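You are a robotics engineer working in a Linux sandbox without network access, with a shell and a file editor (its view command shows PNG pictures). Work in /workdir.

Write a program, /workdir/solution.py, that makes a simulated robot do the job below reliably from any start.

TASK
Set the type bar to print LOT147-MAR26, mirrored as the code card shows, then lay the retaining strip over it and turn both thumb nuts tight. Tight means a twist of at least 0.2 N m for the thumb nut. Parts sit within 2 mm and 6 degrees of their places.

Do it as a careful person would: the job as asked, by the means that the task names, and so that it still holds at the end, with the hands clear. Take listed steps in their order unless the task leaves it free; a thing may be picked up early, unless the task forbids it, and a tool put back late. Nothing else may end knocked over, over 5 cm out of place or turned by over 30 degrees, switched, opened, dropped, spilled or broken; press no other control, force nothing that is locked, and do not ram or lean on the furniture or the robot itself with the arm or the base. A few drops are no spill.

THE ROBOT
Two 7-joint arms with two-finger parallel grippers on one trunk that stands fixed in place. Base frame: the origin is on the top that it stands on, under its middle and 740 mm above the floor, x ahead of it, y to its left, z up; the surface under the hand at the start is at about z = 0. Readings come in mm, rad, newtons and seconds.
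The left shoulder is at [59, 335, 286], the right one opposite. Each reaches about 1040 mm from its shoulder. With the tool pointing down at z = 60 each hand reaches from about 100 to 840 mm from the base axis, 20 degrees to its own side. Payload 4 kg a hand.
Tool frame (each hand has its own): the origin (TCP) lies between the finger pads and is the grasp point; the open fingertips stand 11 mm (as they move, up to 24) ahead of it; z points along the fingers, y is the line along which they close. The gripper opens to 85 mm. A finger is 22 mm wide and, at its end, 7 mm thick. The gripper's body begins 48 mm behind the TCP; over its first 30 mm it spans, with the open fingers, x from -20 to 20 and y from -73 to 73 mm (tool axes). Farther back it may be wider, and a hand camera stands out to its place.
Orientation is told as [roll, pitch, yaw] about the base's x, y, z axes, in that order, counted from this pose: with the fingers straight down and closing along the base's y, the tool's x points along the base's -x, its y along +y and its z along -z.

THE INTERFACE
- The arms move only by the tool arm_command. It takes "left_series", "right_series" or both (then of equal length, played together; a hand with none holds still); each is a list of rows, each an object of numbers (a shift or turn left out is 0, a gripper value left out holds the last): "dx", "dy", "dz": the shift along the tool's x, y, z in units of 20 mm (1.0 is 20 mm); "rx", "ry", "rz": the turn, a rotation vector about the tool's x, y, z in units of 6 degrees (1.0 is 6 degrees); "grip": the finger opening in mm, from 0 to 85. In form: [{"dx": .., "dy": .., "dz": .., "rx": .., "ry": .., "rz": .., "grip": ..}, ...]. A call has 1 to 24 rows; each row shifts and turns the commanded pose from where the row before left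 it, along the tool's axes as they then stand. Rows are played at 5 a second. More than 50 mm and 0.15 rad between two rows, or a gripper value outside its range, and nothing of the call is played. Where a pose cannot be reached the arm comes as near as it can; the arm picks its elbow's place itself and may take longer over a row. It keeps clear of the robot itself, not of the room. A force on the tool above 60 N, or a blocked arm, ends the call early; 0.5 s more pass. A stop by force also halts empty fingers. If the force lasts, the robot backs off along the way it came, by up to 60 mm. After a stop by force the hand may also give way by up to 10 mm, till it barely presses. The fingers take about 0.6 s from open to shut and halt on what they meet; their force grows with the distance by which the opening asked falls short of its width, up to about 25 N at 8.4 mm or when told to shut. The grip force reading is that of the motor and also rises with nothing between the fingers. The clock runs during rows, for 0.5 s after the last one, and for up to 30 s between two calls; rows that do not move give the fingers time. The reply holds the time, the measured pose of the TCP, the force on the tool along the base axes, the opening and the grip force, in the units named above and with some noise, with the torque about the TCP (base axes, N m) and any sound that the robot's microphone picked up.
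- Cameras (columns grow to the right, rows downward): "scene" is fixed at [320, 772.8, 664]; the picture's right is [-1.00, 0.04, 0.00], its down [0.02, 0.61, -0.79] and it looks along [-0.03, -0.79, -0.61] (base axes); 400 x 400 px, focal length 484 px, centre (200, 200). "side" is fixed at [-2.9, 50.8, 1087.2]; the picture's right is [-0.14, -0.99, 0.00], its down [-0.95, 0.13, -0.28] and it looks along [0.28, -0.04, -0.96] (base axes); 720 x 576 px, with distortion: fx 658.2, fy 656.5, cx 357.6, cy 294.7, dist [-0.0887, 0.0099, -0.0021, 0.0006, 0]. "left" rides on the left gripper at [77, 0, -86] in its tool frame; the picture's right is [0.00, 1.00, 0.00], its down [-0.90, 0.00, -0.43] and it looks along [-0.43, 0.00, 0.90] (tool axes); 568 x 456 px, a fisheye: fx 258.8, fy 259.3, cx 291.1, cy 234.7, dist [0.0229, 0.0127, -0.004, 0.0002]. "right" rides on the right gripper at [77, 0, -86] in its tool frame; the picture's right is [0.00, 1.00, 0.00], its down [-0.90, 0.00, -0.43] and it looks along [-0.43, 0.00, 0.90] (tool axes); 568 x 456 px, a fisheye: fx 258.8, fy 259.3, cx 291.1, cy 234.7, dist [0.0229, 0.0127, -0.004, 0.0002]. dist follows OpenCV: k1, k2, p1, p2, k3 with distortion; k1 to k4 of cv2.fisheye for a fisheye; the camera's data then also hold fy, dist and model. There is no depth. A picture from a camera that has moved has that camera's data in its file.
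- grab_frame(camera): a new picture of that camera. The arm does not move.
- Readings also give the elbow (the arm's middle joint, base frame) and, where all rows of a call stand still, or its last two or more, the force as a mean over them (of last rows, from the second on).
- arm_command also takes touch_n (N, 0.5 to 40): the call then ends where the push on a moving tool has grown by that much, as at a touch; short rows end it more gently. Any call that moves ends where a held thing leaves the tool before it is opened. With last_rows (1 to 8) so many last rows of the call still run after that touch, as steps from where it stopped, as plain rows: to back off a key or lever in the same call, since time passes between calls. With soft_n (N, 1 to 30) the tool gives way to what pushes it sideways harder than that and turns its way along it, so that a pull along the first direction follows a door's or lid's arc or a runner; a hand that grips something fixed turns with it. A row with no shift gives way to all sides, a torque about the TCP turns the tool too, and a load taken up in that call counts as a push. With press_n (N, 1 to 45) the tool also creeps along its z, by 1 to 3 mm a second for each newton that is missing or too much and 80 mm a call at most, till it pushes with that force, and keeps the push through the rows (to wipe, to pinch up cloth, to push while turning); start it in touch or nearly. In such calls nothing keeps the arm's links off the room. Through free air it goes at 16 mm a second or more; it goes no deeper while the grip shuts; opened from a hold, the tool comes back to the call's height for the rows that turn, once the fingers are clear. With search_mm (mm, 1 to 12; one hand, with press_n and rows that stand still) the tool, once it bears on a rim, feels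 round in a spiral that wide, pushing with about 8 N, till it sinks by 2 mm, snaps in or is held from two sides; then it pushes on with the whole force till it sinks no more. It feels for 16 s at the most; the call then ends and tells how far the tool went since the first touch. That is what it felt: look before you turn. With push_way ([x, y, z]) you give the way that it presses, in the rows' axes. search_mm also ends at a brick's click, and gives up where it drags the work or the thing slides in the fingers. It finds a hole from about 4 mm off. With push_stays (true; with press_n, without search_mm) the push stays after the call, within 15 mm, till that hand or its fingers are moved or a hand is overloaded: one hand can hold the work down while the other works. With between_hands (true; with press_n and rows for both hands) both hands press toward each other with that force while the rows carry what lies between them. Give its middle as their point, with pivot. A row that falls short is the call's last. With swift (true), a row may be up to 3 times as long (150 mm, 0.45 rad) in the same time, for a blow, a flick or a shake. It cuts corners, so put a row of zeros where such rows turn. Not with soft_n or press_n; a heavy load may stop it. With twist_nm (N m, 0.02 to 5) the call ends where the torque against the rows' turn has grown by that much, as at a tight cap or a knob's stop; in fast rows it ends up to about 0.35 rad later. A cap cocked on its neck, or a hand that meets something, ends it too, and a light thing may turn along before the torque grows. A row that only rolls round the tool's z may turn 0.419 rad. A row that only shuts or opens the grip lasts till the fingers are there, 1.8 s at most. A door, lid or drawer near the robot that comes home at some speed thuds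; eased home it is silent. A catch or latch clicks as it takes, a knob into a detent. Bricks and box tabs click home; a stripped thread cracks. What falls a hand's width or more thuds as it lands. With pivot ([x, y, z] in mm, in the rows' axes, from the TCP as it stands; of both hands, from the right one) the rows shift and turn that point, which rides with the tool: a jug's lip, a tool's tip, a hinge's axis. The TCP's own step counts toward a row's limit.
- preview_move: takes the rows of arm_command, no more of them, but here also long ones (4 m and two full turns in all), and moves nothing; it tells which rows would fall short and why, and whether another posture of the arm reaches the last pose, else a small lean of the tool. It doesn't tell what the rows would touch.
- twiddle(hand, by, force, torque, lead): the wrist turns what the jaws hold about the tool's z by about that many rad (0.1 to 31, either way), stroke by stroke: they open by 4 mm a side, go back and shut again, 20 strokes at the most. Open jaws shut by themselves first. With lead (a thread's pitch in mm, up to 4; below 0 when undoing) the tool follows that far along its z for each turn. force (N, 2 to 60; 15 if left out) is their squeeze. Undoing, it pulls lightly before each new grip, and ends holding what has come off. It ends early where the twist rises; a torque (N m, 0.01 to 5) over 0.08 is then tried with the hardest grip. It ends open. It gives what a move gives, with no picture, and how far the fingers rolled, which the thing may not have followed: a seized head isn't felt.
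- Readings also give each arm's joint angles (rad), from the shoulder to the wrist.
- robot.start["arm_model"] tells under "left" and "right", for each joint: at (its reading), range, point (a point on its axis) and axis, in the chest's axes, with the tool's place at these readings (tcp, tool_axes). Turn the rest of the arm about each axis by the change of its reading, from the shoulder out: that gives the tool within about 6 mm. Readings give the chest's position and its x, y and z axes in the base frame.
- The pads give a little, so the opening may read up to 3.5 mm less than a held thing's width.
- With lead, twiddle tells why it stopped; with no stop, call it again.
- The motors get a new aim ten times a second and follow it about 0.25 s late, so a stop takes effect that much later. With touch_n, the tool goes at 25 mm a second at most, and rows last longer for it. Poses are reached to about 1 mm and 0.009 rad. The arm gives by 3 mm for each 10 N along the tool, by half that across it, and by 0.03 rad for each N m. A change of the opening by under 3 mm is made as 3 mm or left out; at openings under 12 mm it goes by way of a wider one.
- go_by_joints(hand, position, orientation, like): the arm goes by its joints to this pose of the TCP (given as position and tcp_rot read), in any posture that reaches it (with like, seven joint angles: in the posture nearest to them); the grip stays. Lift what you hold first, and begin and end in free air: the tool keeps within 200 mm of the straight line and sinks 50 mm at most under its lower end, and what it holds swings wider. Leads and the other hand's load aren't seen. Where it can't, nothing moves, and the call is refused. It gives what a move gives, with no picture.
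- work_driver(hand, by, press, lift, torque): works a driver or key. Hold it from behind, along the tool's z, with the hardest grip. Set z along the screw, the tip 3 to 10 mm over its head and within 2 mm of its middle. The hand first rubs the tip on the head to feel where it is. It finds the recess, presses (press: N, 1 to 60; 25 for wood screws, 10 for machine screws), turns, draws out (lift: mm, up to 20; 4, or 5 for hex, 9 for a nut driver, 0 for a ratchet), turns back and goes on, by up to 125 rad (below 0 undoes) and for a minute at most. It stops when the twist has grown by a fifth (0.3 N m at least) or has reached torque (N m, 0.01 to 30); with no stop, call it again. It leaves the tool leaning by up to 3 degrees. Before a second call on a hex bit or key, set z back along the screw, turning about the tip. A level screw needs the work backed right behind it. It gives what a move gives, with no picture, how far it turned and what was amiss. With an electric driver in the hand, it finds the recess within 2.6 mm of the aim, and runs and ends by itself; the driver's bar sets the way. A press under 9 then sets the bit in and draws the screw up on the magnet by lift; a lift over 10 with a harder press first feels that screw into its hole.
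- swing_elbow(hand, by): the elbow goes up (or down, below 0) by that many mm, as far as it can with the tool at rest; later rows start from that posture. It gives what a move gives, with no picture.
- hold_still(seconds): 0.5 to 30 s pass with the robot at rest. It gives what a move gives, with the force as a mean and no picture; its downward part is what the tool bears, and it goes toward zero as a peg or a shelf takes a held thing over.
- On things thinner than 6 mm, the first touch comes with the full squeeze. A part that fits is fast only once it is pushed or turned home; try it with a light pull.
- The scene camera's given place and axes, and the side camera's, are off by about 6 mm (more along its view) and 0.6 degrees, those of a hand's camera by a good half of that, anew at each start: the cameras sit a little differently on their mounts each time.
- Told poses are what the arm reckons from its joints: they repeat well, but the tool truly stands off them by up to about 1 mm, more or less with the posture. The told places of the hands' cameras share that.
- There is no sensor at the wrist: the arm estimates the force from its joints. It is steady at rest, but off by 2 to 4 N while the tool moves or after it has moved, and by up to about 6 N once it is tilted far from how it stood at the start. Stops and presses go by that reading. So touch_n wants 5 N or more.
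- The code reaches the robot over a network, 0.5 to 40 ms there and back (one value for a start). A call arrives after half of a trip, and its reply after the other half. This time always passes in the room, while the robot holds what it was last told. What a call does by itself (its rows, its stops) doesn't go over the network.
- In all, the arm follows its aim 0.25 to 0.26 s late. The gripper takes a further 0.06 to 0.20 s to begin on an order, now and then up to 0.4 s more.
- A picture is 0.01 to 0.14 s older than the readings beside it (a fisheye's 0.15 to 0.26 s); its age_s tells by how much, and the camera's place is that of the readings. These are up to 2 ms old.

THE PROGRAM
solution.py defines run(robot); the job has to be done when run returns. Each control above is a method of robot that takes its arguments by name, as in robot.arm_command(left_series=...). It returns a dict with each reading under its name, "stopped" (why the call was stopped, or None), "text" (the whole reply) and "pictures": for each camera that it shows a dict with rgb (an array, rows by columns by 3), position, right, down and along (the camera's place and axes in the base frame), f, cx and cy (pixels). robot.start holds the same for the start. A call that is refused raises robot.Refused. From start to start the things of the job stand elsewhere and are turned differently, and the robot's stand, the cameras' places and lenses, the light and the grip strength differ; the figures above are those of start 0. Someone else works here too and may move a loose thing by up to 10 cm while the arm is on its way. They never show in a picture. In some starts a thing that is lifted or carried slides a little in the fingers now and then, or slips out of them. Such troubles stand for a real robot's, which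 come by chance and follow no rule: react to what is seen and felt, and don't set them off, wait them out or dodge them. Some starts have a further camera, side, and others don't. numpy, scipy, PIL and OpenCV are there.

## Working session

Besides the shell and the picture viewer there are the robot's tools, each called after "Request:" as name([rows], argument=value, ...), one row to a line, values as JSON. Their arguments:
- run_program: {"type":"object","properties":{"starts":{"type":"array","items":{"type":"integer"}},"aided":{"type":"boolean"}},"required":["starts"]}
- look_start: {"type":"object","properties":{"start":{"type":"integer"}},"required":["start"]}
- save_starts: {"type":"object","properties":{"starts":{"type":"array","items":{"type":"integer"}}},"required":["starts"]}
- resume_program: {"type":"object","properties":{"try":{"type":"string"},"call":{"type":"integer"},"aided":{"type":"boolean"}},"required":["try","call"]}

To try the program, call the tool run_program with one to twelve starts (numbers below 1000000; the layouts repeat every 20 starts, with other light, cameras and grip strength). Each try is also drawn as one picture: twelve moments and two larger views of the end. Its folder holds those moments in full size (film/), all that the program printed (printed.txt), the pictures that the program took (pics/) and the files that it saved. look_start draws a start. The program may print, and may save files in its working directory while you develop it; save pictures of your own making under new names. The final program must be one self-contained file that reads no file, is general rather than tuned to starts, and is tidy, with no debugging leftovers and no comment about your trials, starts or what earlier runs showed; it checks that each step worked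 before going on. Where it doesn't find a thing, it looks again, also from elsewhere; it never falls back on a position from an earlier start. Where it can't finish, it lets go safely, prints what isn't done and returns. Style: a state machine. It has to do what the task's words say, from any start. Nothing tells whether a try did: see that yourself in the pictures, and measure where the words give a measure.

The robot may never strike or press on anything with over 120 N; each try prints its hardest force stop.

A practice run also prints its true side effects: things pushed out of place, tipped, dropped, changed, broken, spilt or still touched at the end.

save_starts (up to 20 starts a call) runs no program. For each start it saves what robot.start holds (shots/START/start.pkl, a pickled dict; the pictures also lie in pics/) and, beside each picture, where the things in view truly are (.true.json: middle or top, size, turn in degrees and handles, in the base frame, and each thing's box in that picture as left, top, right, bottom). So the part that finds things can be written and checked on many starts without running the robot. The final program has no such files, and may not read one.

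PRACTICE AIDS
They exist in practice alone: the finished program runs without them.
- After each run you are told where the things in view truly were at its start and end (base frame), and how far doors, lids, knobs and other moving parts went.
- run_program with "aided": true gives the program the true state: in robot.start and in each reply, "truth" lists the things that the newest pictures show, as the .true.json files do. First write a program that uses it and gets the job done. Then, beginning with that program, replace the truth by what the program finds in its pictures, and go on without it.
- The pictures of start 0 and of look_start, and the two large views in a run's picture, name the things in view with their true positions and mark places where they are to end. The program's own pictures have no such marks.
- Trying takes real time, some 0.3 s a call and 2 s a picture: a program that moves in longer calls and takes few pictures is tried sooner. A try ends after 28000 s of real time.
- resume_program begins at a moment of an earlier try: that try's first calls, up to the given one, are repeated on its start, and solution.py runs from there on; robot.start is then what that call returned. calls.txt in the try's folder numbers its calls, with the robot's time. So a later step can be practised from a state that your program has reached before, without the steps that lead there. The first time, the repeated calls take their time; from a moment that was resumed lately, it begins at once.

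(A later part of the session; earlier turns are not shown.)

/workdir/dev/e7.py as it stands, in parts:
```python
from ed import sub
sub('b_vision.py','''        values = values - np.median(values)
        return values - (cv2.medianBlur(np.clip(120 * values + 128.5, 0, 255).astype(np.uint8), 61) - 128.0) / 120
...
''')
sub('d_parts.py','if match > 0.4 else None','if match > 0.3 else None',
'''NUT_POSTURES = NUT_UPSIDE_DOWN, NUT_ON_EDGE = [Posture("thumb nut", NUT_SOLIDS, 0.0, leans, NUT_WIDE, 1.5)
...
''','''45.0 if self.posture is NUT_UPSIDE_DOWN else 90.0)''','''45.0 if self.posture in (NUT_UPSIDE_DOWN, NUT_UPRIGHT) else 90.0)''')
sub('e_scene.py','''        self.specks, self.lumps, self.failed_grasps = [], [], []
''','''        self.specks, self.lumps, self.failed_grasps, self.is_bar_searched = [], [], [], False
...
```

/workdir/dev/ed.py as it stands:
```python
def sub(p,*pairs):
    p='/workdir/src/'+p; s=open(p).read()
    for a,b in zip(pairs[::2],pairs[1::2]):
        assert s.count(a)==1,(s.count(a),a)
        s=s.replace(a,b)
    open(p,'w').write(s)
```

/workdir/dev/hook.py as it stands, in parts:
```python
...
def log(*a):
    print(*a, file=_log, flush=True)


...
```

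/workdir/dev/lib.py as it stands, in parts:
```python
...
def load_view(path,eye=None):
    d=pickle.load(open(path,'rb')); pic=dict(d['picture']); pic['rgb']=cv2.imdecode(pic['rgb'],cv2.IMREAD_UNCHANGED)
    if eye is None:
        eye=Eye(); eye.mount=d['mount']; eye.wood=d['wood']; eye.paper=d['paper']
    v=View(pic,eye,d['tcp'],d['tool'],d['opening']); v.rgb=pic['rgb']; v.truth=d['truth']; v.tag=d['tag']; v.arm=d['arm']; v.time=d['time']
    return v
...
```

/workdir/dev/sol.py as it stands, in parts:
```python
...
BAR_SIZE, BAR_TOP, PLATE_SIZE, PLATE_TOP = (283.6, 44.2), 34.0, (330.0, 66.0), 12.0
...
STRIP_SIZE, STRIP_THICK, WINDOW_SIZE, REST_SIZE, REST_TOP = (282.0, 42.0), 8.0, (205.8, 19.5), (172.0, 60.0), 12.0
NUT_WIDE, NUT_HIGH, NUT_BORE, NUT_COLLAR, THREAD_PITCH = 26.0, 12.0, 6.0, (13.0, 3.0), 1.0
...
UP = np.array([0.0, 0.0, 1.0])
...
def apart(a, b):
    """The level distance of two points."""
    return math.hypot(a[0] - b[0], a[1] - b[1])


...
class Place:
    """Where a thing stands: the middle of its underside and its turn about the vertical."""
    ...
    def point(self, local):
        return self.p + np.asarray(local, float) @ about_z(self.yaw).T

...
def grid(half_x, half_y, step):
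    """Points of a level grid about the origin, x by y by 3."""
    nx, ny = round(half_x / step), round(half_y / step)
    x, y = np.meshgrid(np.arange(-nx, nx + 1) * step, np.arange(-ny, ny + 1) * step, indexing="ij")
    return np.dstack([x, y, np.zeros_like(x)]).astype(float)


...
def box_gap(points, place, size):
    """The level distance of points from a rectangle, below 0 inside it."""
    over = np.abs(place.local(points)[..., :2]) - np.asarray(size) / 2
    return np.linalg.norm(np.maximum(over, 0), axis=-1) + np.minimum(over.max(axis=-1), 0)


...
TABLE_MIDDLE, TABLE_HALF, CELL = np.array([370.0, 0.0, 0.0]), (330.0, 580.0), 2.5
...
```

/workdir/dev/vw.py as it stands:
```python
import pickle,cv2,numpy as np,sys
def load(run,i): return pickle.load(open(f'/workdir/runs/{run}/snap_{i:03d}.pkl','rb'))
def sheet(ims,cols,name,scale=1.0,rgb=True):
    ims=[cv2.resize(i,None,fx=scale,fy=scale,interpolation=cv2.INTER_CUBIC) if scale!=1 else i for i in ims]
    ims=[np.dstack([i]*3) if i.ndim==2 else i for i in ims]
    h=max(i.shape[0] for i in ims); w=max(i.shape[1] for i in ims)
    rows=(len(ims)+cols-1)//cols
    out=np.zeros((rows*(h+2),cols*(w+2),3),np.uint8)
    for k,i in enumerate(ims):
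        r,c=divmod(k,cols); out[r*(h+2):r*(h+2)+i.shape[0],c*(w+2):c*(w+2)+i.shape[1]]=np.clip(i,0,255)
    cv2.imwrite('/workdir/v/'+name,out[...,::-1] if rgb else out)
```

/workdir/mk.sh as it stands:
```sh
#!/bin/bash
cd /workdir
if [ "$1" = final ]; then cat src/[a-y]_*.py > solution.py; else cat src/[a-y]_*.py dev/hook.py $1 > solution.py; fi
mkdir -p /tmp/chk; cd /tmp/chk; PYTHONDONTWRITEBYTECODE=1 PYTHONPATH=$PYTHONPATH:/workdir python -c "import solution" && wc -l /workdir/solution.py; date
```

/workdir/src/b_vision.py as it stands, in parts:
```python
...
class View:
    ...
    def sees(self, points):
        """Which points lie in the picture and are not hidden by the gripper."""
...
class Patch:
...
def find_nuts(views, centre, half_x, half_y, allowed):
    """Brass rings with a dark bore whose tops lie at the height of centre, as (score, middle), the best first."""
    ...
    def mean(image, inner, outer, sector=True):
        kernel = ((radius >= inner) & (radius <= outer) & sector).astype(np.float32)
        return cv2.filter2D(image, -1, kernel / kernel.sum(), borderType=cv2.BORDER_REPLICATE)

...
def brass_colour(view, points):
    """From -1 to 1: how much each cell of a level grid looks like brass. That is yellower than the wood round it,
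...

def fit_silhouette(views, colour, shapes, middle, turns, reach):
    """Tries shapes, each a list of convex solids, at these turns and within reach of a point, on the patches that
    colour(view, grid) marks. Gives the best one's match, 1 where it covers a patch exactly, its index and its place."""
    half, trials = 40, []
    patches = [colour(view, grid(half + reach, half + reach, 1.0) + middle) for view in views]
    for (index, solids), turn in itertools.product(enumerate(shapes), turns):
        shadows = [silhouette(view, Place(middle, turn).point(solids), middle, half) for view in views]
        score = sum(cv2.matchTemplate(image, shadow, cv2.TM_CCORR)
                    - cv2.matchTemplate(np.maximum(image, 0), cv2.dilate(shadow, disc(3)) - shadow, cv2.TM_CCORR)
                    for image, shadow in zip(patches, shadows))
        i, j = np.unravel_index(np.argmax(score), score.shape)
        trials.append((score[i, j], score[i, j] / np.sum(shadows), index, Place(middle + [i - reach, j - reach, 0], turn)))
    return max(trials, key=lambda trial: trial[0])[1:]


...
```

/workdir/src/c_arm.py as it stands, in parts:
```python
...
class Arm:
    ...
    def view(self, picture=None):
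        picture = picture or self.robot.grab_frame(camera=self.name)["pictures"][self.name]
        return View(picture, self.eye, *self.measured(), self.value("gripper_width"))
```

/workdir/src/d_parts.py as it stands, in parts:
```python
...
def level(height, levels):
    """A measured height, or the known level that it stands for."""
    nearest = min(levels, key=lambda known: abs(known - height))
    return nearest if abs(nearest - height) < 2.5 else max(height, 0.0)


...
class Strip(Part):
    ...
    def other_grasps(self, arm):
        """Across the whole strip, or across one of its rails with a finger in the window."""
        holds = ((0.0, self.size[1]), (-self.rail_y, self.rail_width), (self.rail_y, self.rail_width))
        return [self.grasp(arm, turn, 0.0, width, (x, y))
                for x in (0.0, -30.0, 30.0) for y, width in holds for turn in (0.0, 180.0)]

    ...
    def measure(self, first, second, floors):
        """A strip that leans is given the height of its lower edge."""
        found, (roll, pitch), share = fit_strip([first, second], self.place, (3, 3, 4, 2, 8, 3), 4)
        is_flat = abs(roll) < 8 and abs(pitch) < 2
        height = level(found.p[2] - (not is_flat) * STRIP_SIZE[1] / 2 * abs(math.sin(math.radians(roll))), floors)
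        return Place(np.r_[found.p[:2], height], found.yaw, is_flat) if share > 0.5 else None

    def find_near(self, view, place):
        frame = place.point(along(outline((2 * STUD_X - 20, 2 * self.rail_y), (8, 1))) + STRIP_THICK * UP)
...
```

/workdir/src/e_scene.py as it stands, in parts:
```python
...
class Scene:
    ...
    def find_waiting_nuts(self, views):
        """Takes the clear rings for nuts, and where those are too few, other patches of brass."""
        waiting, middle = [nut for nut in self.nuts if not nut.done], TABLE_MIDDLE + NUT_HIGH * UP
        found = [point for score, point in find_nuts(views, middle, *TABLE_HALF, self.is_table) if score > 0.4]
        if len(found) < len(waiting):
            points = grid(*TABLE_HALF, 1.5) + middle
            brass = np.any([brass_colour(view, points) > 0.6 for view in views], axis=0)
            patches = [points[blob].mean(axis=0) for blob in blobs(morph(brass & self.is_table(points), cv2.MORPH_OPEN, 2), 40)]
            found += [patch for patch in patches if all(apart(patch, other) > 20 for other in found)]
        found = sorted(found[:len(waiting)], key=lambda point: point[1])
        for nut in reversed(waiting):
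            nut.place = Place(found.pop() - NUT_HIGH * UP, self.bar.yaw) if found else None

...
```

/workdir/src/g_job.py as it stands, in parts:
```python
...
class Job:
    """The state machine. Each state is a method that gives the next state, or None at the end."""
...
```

View /workdir/runs/029_start80/film.png

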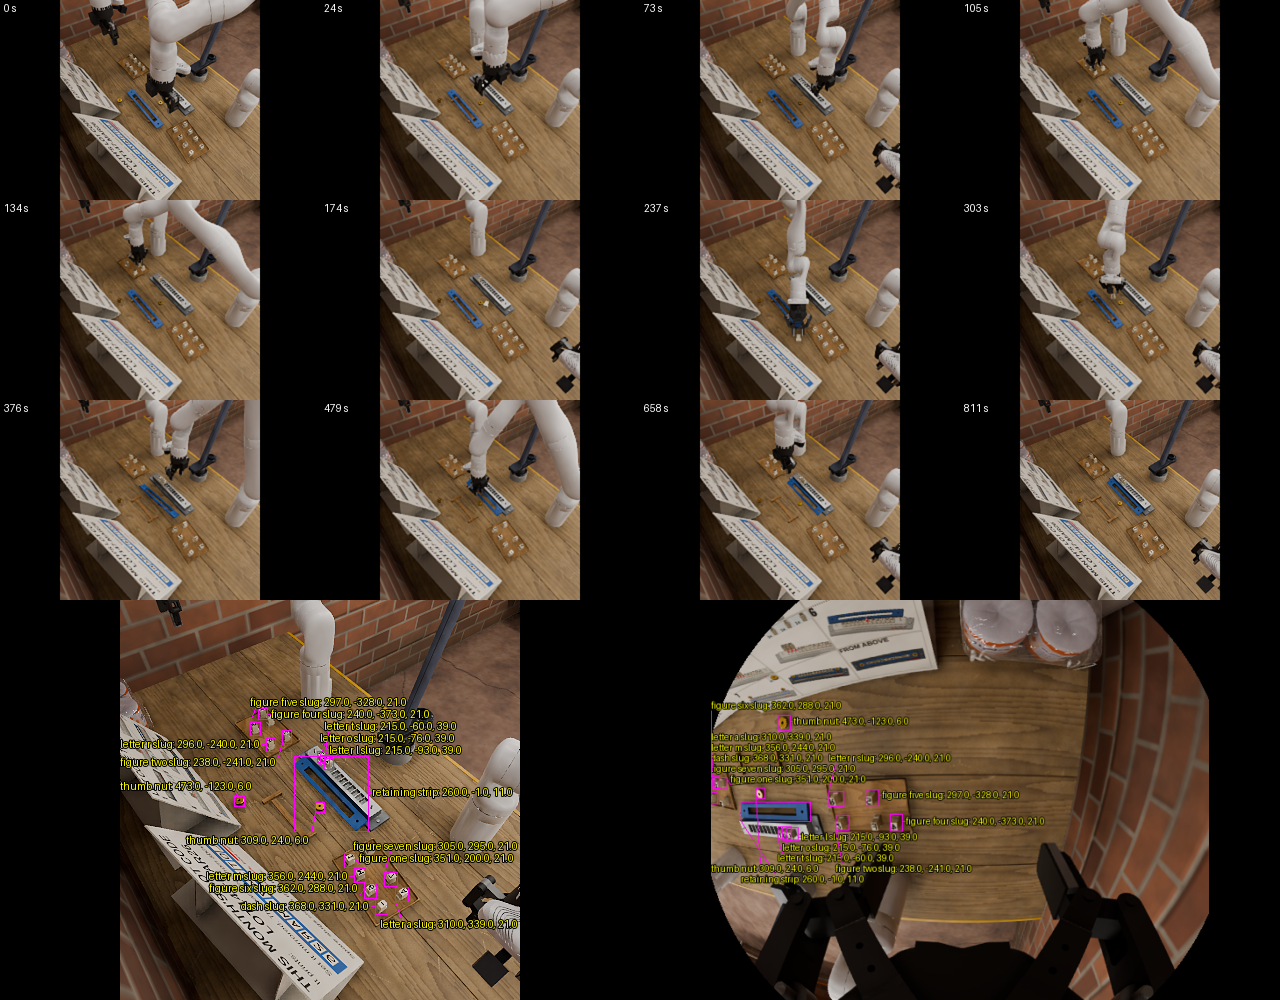

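```bash
cd /workdir/dev; python - <<'E'
from ed import sub
sub('d_parts.py','''        """Across the whole strip, or across one of its rails with a finger in the window."""
        holds = ((0.0, self.size[1]), (-self.rail_y, self.rail_width), (self.rail_y, self.rail_width))
''','''        """Across the whole strip, or across one of its rails with a finger in the middle of the window."""
        aside = (self.rail_width + self.finger_room) / 2 + 4.0
        holds = ((0.0, self.size[1]), (-aside, self.rail_width), (aside, self.rail_width))
''',
'''        is_flat = abs(roll) < 8 and abs(pitch) < 2
        height = level(found.p[2] - (not is_flat) * STRIP_SIZE[1] / 2 * abs(math.sin(math.radians(roll))), floors)
        return Place(np.r_[found.p[:2], height], found.yaw, is_flat) if share > 0.5 else None
''','''        is_flat = abs(roll) < 8 and abs(pitch) < 2
        lean = 0.0 if is_flat else math.sin(math.radians(roll))
        x, y, z = found.point([0.0, -lean * STRIP_THICK / 2, -abs(lean) * STRIP_SIZE[1] / 2])
        return Place(np.array([x, y, level(z, floors)]), found.yaw, is_flat) if share > 0.5 else None
''')
E
cd ../runs; grep -v "calibrate" 029_start87/log.txt | sed -n '50,175p' | cut -c1-200 | grep -v "      strip\|      uneven\|TOUCH"
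```

```text
      call 171 arm_command r [215.3, -23.2, 61.4] F [-1.1, -0.5, 0.1] w 18.0 stopped in row 2 (right hand): it sank and bears again, or is held from two sides; the commanded pose is now the measured o
168 v50 t336 c0 r put_in:slug O 
      sits True target [215.2, -26.3, 22.0]@-89.9 seen [215.4, -26.4, 22.0]@-88.5
173 v50 t337 c0 r check_seat:slug O [215.2, -26.3, 22.0]@-89.9 true [([215.0, -26.0, 39.0], 90.0, 0)]
175 v51 t348 c1 l find_part:slug T [303.8, 300.5, 4.0]@94.0 true [([303.0, 301.0, 21.0], 94.0, 0)]
      in hand exp [304.4, 300.2, 4.4]@94.1 moved [-0.51, 0.0, 0.0] 0.0 true [([304.0, 300.0, 21.0], 93.0, 0)]
180 v53 t354 c0 l pick_up:slug T [304.0, 297.5, 43.9]@274.0 final True w 18.0
      in hand exp [215.9, -9.5, 64.7]@270.0 moved [1.76, 0.08, -0.01] 0.0 true [([215.0, -10.0, 80.0], -90.0, 0)]
   !! Trouble('the slug T has shifted in the fingers')
185 v54 t362 c0 l carry:slug T 
188 v55 t364 c0 l recover:slug T 
190 v55 t371 c0 l set_down:slug T 
194 v55 t375 c2 l find_part:slug T [315.6, 79.8, 0.0]@269.3 true [([315.0, 80.0, 17.0], -90.0, 0)]
      in hand exp [315.6, 79.5, -0.2]@269.2 moved [-1.42, -0.0, -0.0] 0.0 true [([315.0, 80.0, 17.0], -90.0, 0)]
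198 v57 t382 c0 l pick_up:slug T [315.6, 82.8, 39.9]@89.3 final True w 18.0
      in hand exp [215.7, -9.5, 65.0]@269.8 moved [3.24, -0.12, -0.01] 0.0 true [([215.0, -10.0, 79.0], -90.0, 0)]
   !! Trouble('the slug T has shifted in the fingers')
203 v58 t384 c0 l carry:slug T 
205 v59 t386 c0 l recover:slug T 
207 v59 t393 c0 l set_down:slug T 
211 v59 t397 c1 l find_part:slug T [315.8, 79.9, -0.0]@270.3 true [([315.0, 79.0, 17.0], -90.0, 0)]
215 v61 t403 c0 l pick_up:slug T [315.8, 82.9, 39.9]@90.3 final True w 18.0
220 v62 t406 c0 l carry:slug T 
222 v63 t412 c0 l put_in:slug T 
      sits True target [215.8, -9.1, 22.0]@-90.0 seen [215.5, -9.8, 22.0]@-90.1
226 v63 t413 c0 l check_seat:slug T [215.8, -9.1, 22.0]@-90.0 true [([215.0, -10.0, 39.0], -90.0, 0)]
228 v64 t418 c1 l find_part:retaining strip [395.5, 50.0, 12.0]@-90.0 true [([395.0, 50.0, 16.0], -90.0, 0)]
      in hand exp [395.7, 49.8, 12.2]@-89.8 moved [-0.88, 0.16, 0.0] -0.1 true [([395.0, 51.0, 16.0], -90.0, 0)]
232 v66 t425 c0 l pick_up:retaining strip [395.5, 50.0, 36.6]@90.0 final True w 42.2
   DROP at [214.2, 46.4, 66.0]@-93.6
   lies [([210.0, 49.0, 52.0], -90.0, 43)]
240 v68 t432 c0 l recover:retaining strip 
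      sits False target [215.7, 50.2, 34.0]@-90.0 seen None
      sits False target [215.7, 50.2, 34.0]@-90.0 seen None
243 v68 t435 c1 l check_seat:retaining strip [395.5, 50.0, 12.0]@-90.0 true [([142.0, 51.0, 4.0], -90.0, 180)]
247 v70 t450 c9 r survey:retaining strip bar [215.2, 50.3, 0.0]@-89.9 strip [151.2, 48.8, 12.0]@-90.0 nuts ['[325.0, -37.5, 0.0]@-89.9', '[458.5, 252.0, 0.0]@-89.9'] specks 12
256 v74 t466 c1 r find_part:retaining strip [142.4, 51.3, 0.0]@-90.0 true [([142.0, 51.0, 4.0], -90.0, 180)]
260 v76 t473 c0 r pick_up:retaining strip [142.4, 51.3, 24.6]@270.0 final True w 42.2
   DROP at [212.0, 46.9, 66.0]@-86.9
   lies [([155.0, 40.0, 4.0], -90.0, 180)]
268 v78 t479 c0 r recover:retaining strip 
      sits False target [215.2, 50.3, 34.0]@-89.9 seen None
      sits False target [215.2, 50.3, 34.0]@-89.9 seen None
271 v78 t482 c1 r check_seat:retaining strip [142.4, 51.3, 0.0]@-90.0 true [([155.0, 40.0, 4.0], -90.0, 180)]
      swing {'hand': 'right', 'by': 100.0} [144.0, -331.1, 697.9] [389.3, -519.9, 330.1] time: 492.0|left_position: [389.8, 519.8, 329.6]|left_tcp_rot: [0.002, 0.0, 3.138]|left_ft_force: [0.0, 0.5, -1
      call 281 swing_elbow r [389.3, -519.9, 330.1] F [-0.3, 0.3, -1.5] w 85.3  {'right hand out of reach, approached as far as the arm can': 'row 1'} 
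275 v80 t498 c9 l survey:retaining strip bar [215.2, 50.3, 0.0]@-89.9 strip [163.8, 38.8, 12.0]@-90.0 nuts ['[323.5, -39.0, 0.0]@-89.9', '[458.5, 252.0, 0.0]@-89.9'] specks 12
285 v84 t515 c1 l find_part:retaining strip [155.9, 40.4, 0.0]@-89.7 true [([155.0, 40.0, 4.0], -90.0, 180)]
289 v86 t521 c0 l pick_up:retaining strip [140.4, 70.3, 26.3]@90.3 final False w 11.2
293 v86 t529 c0 l set_down:retaining strip 
297 v86 t535 c1 l find_part:retaining strip [393.6, 50.4, 12.0]@-89.9 true [([393.0, 50.0, 16.0], -90.0, 180)]
      in hand exp [393.4, 50.0, 11.9]@-89.8 moved [-0.31, 0.15, 0.0] 0.0 true [([393.0, 50.0, 16.0], -90.0, 180)]
301 v88 t542 c0 l pick_up:retaining strip [393.6, 50.4, 36.6]@90.1 final True w 42.2
      in hand exp [215.9, 50.4, 65.7]@-90.2 moved [-0.36, -0.01, -0.0] -0.0 true [([216.0, 51.0, 70.0], -90.0, 180)]
306 v89 t544 c0 l carry:retaining strip 
308 v90 t551 c0 l put_in:retaining strip 
      sits True target [215.7, 50.2, 34.0]@-90.0 seen [216.3, 50.2, 34.1]@-90.1
312 v90 t552 c0 l check_seat:retaining strip [215.7, 50.2, 34.0]@-90.0 true [([215.0, 50.0, 38.0], -90.0, 180)]
314 v91 t556 c1 l find_part:right thumb nut [323.5, -38.4, 0.0]@-89.9 true [([458.0, 252.0, 6.0], -166.0, 0), ([323.0, -38.0, 6.0], 168.0, 0)]
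      in hand exp [324.0, -38.6, 0.2]@-89.7 moved [-0.96, -0.33, -0.0] 0.0 true [([458.0, 252.0, 6.0], -166.0, 0), ([323.0, -38.0, 6.0], 168.0, 0)]
318 v93 t564 c1 l pick_up:right thumb nut [323.5, -38.4, 26.6]@120.1 final True w 25.8
   DROP at [215.9, -11.5, 66.0]@-83.6
   lies [([458.0, 252.0, 6.0], -166.0, 0), ([216.0, -11.0, 62.0], 175.0, 0)]
326 v95 t571 c0 l recover:right thumb nut 
      sits False target [215.8, -73.3, 48.0]@-85.0 seen None
      sits False target [215.8, -73.3, 48.0]@-85.0 seen None
329 v95 t574 c0 l check_seat:right thumb nut [323.5, -38.4, 0.0]@-89.9 true [([458.0, 252.0, 6.0], -166.0, 0), ([223.0, -5.0, 61.0], 175.0, 15)]
333 v97 t589 c9 r survey:right thumb nut bar [215.2, 50.3, 0.0]@-89.9 strip [215.7, 50.2, 34.0]@-90.0 nuts ['[236.5, -300.0, 0.0]@-89.9', '[458.5, 252.0, 0.0]@-89.9'] specks 12
342 v101 t616 c1 r find_part:right thumb nut [229.2, -304.0, 0.2]@-89.9 true [([458.0, 252.0, 6.0], -166.0, 0), ([223.0, -5.0, 61.0], 175.0, 15)]
      silhouette -0.66 1 [233.2, -303.0, 4.0]@120.0
      silhouette -0.66 1 [231.2, -301.0, 4.0]@310.0
   !! Trouble('the right thumb nut is no longer where it was')
348 v103 t631 c2 r examine_nut:right thumb nut 
354 v106 t635 c0 r recover:right thumb nut 
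356 v106 t650 c11 l survey:right thumb nut bar [215.2, 50.3, 0.0]@-89.9 strip [215.7, 50.2, 34.0]@-90.0 nuts ['None', '[458.5, 252.0, 0.0]@-89.9'] specks 12
365 v110 t673 c1 r search_bar:right thumb nut LOT specks 12 lumps []
      silhouette 0.01 1 [222.2, -7.7, 12.0]@240.0
      silhouette 0.35 1 [224.2, -2.7, 34.0]@330.0
      silhouette 0.36 0 [224.2, -5.7, 42.0]@0.0
      silhouette 0.71 0 [224.2, -4.7, 56.0]@15.0
      silhouette 0.70 0 [224.2, -4.7, 56.0]@55.0
372 v113 t686 c5 l examine_nut:right thumb nut (0.0,) [224.2, -4.7, 56.0]@55.0 [248.2, 118.3, 110.0]@90.0 q [0.81, 0.295, -0.04, 2.304, 0.028, 0.546, 0.698] true [('letter o slug', [215.0, -27.0, 39.0
379 v116 t696 c0 l pick_up:fallen thumb nut [227.3, -0.3, 84.6]@55.0t15 final False w 25.5
383 v116 t707 c0 l set_down:fallen thumb nut (0.0,) [315.3, -9.6, 0.0]@-89.9 [315.3, -15.0, 61.6]@270.1t15 q [1.648, 1.023, 1.122, 1.688, -0.744, 1.201, -1.901] true []
      swing {'hand': 'left', 'by': 100.0} [158.0, 314.9, 694.8] [389.6, 520.2, 329.3] time: 720.1|left_position: [389.6, 520.2, 329.3]|left_tcp_rot: [0.002, 0.002, -3.141]|left_ft_force: [-0.6, -0.1, 
      call 394 swing_elbow l [389.6, 520.2, 329.3] F [-0.6, -0.1, -1.7] w 85.3  {'left hand out of reach, approached as far as the arm can': 'row 1'} 
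      swing {'hand': 'left', 'by': 100.0} [132.1, 350.0, 700.0] [389.5, 520.3, 329.0] time: 721.9|left_position: [389.5, 520.3, 329.0]|left_tcp_rot: [0.002, 0.0, -3.141]|left_ft_force: [-0.4, -1.1, 0.
      call 395 swing_elbow l [389.5, 520.3, 329.0] F [-0.4, -1.1, 0.1] w 85.3  {'left hand out of reach, approached as far as the arm can': 'row 1'} 
388 v116 t728 c8 r survey:fallen thumb nut bar [215.2, 50.3, 0.0]@-89.9 strip [215.7, 50.2, 34.0]@-90.0 nuts ['[316.0, -7.5, 0.0]@-89.9', '[458.5, 252.0, 0.0]@-89.9'] specks 12
399 v120 t742 c1 r find_part:right thumb nut [315.6, -7.5, 0.0]@-89.9 true [([458.0, 252.0, 6.0], -166.0, 0), ([315.0, -7.0, 6.0], 31.0, 0)]
      in hand exp [315.3, -7.6, -0.1]@-89.9 moved [0.47, 0.42, 0.0] 0.0 true [([458.0, 252.0, 6.0], -166.0, 0), ([315.0, -8.0, 6.0], 31.0, 1)]
      call 408 arm_command r [315.1, -7.8, 74.8] F [0.6, 0.3, -3.3] w 0.0 stopped in row 4 (right hand): the held thing left the tool; the commanded pose is now the measured one  
```

```bash
cd /workdir/dev; cat > t62.py <<'E'
import os; os.environ["OMP_NUM_THREADS"]=os.environ["OPENBLAS_NUM_THREADS"]="1"
from lib import *
import re
from multiprocessing import Pool
def jobs():
    for r in sorted(glob.glob('/workdir/runs/02[3-9]*_*')+glob.glob('/workdir/runs/015*_*')):
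        if not os.path.exists(r+'/log.txt'): continue
        n=0
        for l in open(r+'/log.txt'):
            m=re.match(r'\d+ v(\d+) .* survey:.* bar \[([-\d.]+), ([-\d.]+)',l)
            if m and (n==0 or 'nut' in l.split(' bar ')[0]) and n<3: n+=1; yield r,int(m[1]),float(m[2]),float(m[3])
def one(a):
    r,i,bx,by=a
    try: V=[load_view(f'{r}/view_{k:03d}.pkl') for k in range(i,i+4)]
    except Exception: return []
    if not all(v.tag.startswith('survey') for v in V) or not V[0].truth: return []
    T=[t['centre'] for v in V for t in v.truth if 'nut' in t['name']]
    bar=Place(np.array([bx,by,0]),-90.); out=[]
    ok=lambda p:(box_gap(p,bar,PLATE_SIZE)>6)&(p[...,0]<520)&(p[...,0]>100)
    for score,p in find_nuts(V,TABLE_MIDDLE+NUT_HIGH*UP,*TABLE_HALF,ok):
        if score<0.4: continue
        g=grid(45,45,1.5); rad=np.linalg.norm(g,axis=-1)
        b=[round(float(brass_colour(v,g+p)[(rad>4)&(rad<11)].mean()),2) for v in V if v.sees(p)]
        out.append((any(apart(p,t)<16 for t in T),max(b),round(float(score),2),b,r[14:],i,np.round(p[:2]).tolist()))
    return out
with Pool(2) as P: R=sum(P.map(one,list(jobs())),[])
print(len(R))
for r in sorted([r for r in R if r[0]],key=lambda r:r[1])[:8]: print(r)
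for r in sorted([r for r in R if not r[0]],key=lambda r:-r[1])[:14]: print(r)
E
timeout 560 python t62.py
```

```text
119
(True, 0.2, 0.87, [0.2, -0.18], '015_start44', 2, [223.0, 210.0])
(True, 0.27, 0.41, [0.27, 0.06], '023_start69', 119, [366.0, -160.0])
(True, 0.34, 0.72, [0.26, 0.34], '015_start52', 2, [268.0, 226.0])
(True, 0.36, 1.03, [-0.25, 0.36], '028_start58', 2, [292.0, 284.0])
(True, 0.37, 0.96, [-0.32, 0.37], '015_start47', 2, [294.0, 22.0])
(True, 0.4, 0.71, [0.4, 0.31], '027_start78', 2, [284.0, 276.0])
(True, 0.43, 0.68, [-0.15, 0.43], '015_start54', 2, [114.0, 54.0])
(True, 0.44, 0.76, [0.44], '015_start55', 2, [286.0, -108.0])
(False, -0.25, 0.51, [-0.75, -0.25], '027_start78', 2, [278.0, -231.0])
(False, -0.34, 0.61, [-0.34, -0.38], '028_start59', 2, [217.0, -314.0])
(False, -0.45, 0.41, [-0.97, -0.45], '028_start96', 2, [260.0, -208.0])
(False, -0.49, 0.48, [-0.99, -0.49], '027_start77', 101, [390.0, -294.0])
(False, -0.5, 0.69, [-0.88, -0.5], '028_start59', 2, [264.0, -279.0])
(False, -0.54, 0.53, [-0.91, -0.54], '028_start59', 2, [316.0, -350.0])
(False, -0.54, 0.44, [-0.93, -0.54], '028_start99', 2, [258.0, -280.0])
(False, -0.55, 0.43, [-0.88, -0.55], '028_start99', 2, [282.0, -321.0])
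(False, -0.56, 0.65, [-0.68, -0.56], '015_start44', 2, [168.0, -201.0])
(False, -0.59, 0.59, [-0.93, -0.59], '027_start78', 2, [332.0, -208.0])
(False, -0.59, 0.45, [-0.96, -0.59], '027_start78', 2, [296.0, -268.0])
(False, -0.6, 0.48, [-0.71, -0.6], '027_start76', 2, [229.0, -310.0])
(False, -0.66, 0.5, [-0.97, -0.66], '027_start78', 2, [348.0, -249.0])
(False, -0.68, 0.4, [-0.76, -0.68], '028_start96', 2, [288.0, -362.0])
```

```bash
cd /workdir/dev; python - <<'E'
from ed import sub
sub('b_vision.py','''def fit_silhouette(''','''def is_brass(views, top):
    """Whether a ring round this point has the colour of brass in one of the views."""
    offsets = grid(45, 45, 1.5)
    ring = np.abs(np.linalg.norm(offsets, axis=-1) - 7.5) < 3.5
    return any(brass_colour(view, top + offsets)[ring].mean() > -0.15 for view in views if view.sees(top))


def fit_silhouette(''')
sub('e_scene.py','''        found = [point for score, point in find_nuts(views, middle, *TABLE_HALF, self.is_table) if score > 0.4]
''','''        rings = find_nuts(views, middle, *TABLE_HALF, self.is_table)
        found = [point for score, point in rings if score > 0.4 and is_brass(views, point)]
''')
E
cat > exs.py <<'E'


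def _stop(self):
    self.part = None
    for p in self.scene.steps: p.done = True
    return self.finish


Job.calibrate = _stop
E
cd ..; ./mk.sh dev/exs.py; sed -n '175,200p' runs/029_start87/log.txt | cut -c1-200 | grep -v "      strip\|      uneven\|TOUCH"|head -5
```

```text
2119 /workdir/solution.py
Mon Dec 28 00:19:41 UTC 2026
      swing {'hand': 'left', 'by': 100.0} [132.1, 350.0, 700.0] [389.5, 520.3, 329.0] time: 721.9|left_position: [389.5, 520.3, 329.0]|left_tcp_rot: [0.002, 0.0, -3.141]|left_ft_force: [-0.4, -1.1, 0.
      call 395 swing_elbow l [389.5, 520.3, 329.0] F [-0.4, -1.1, 0.1] w 85.3  {'left hand out of reach, approached as far as the arm can': 'row 1'} 
388 v116 t728 c8 r survey:fallen thumb nut bar [215.2, 50.3, 0.0]@-89.9 strip [215.7, 50.2, 34.0]@-90.0 nuts ['[316.0, -7.5, 0.0]@-89.9', '[458.5, 252.0, 0.0]@-89.9'] specks 12
399 v120 t728 c0 r calibrate:fallen thumb nut [('left', [-0.27, 0.83, 2.97, 0.03, 0.13, -0.14], '[215.74, 50.2, 0.0]@-89.97'), ('right', [3.05, 1.8, -7.83, -0.13, 0.24, 0.12], '[215.19, 50.27, 0.0]@-8
399 v120 t742 c1 r find_part:right thumb nut [315.6, -7.5, 0.0]@-89.9 true [([458.0, 252.0, 6.0], -166.0, 0), ([315.0, -7.0, 6.0], 31.0, 0)]
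```

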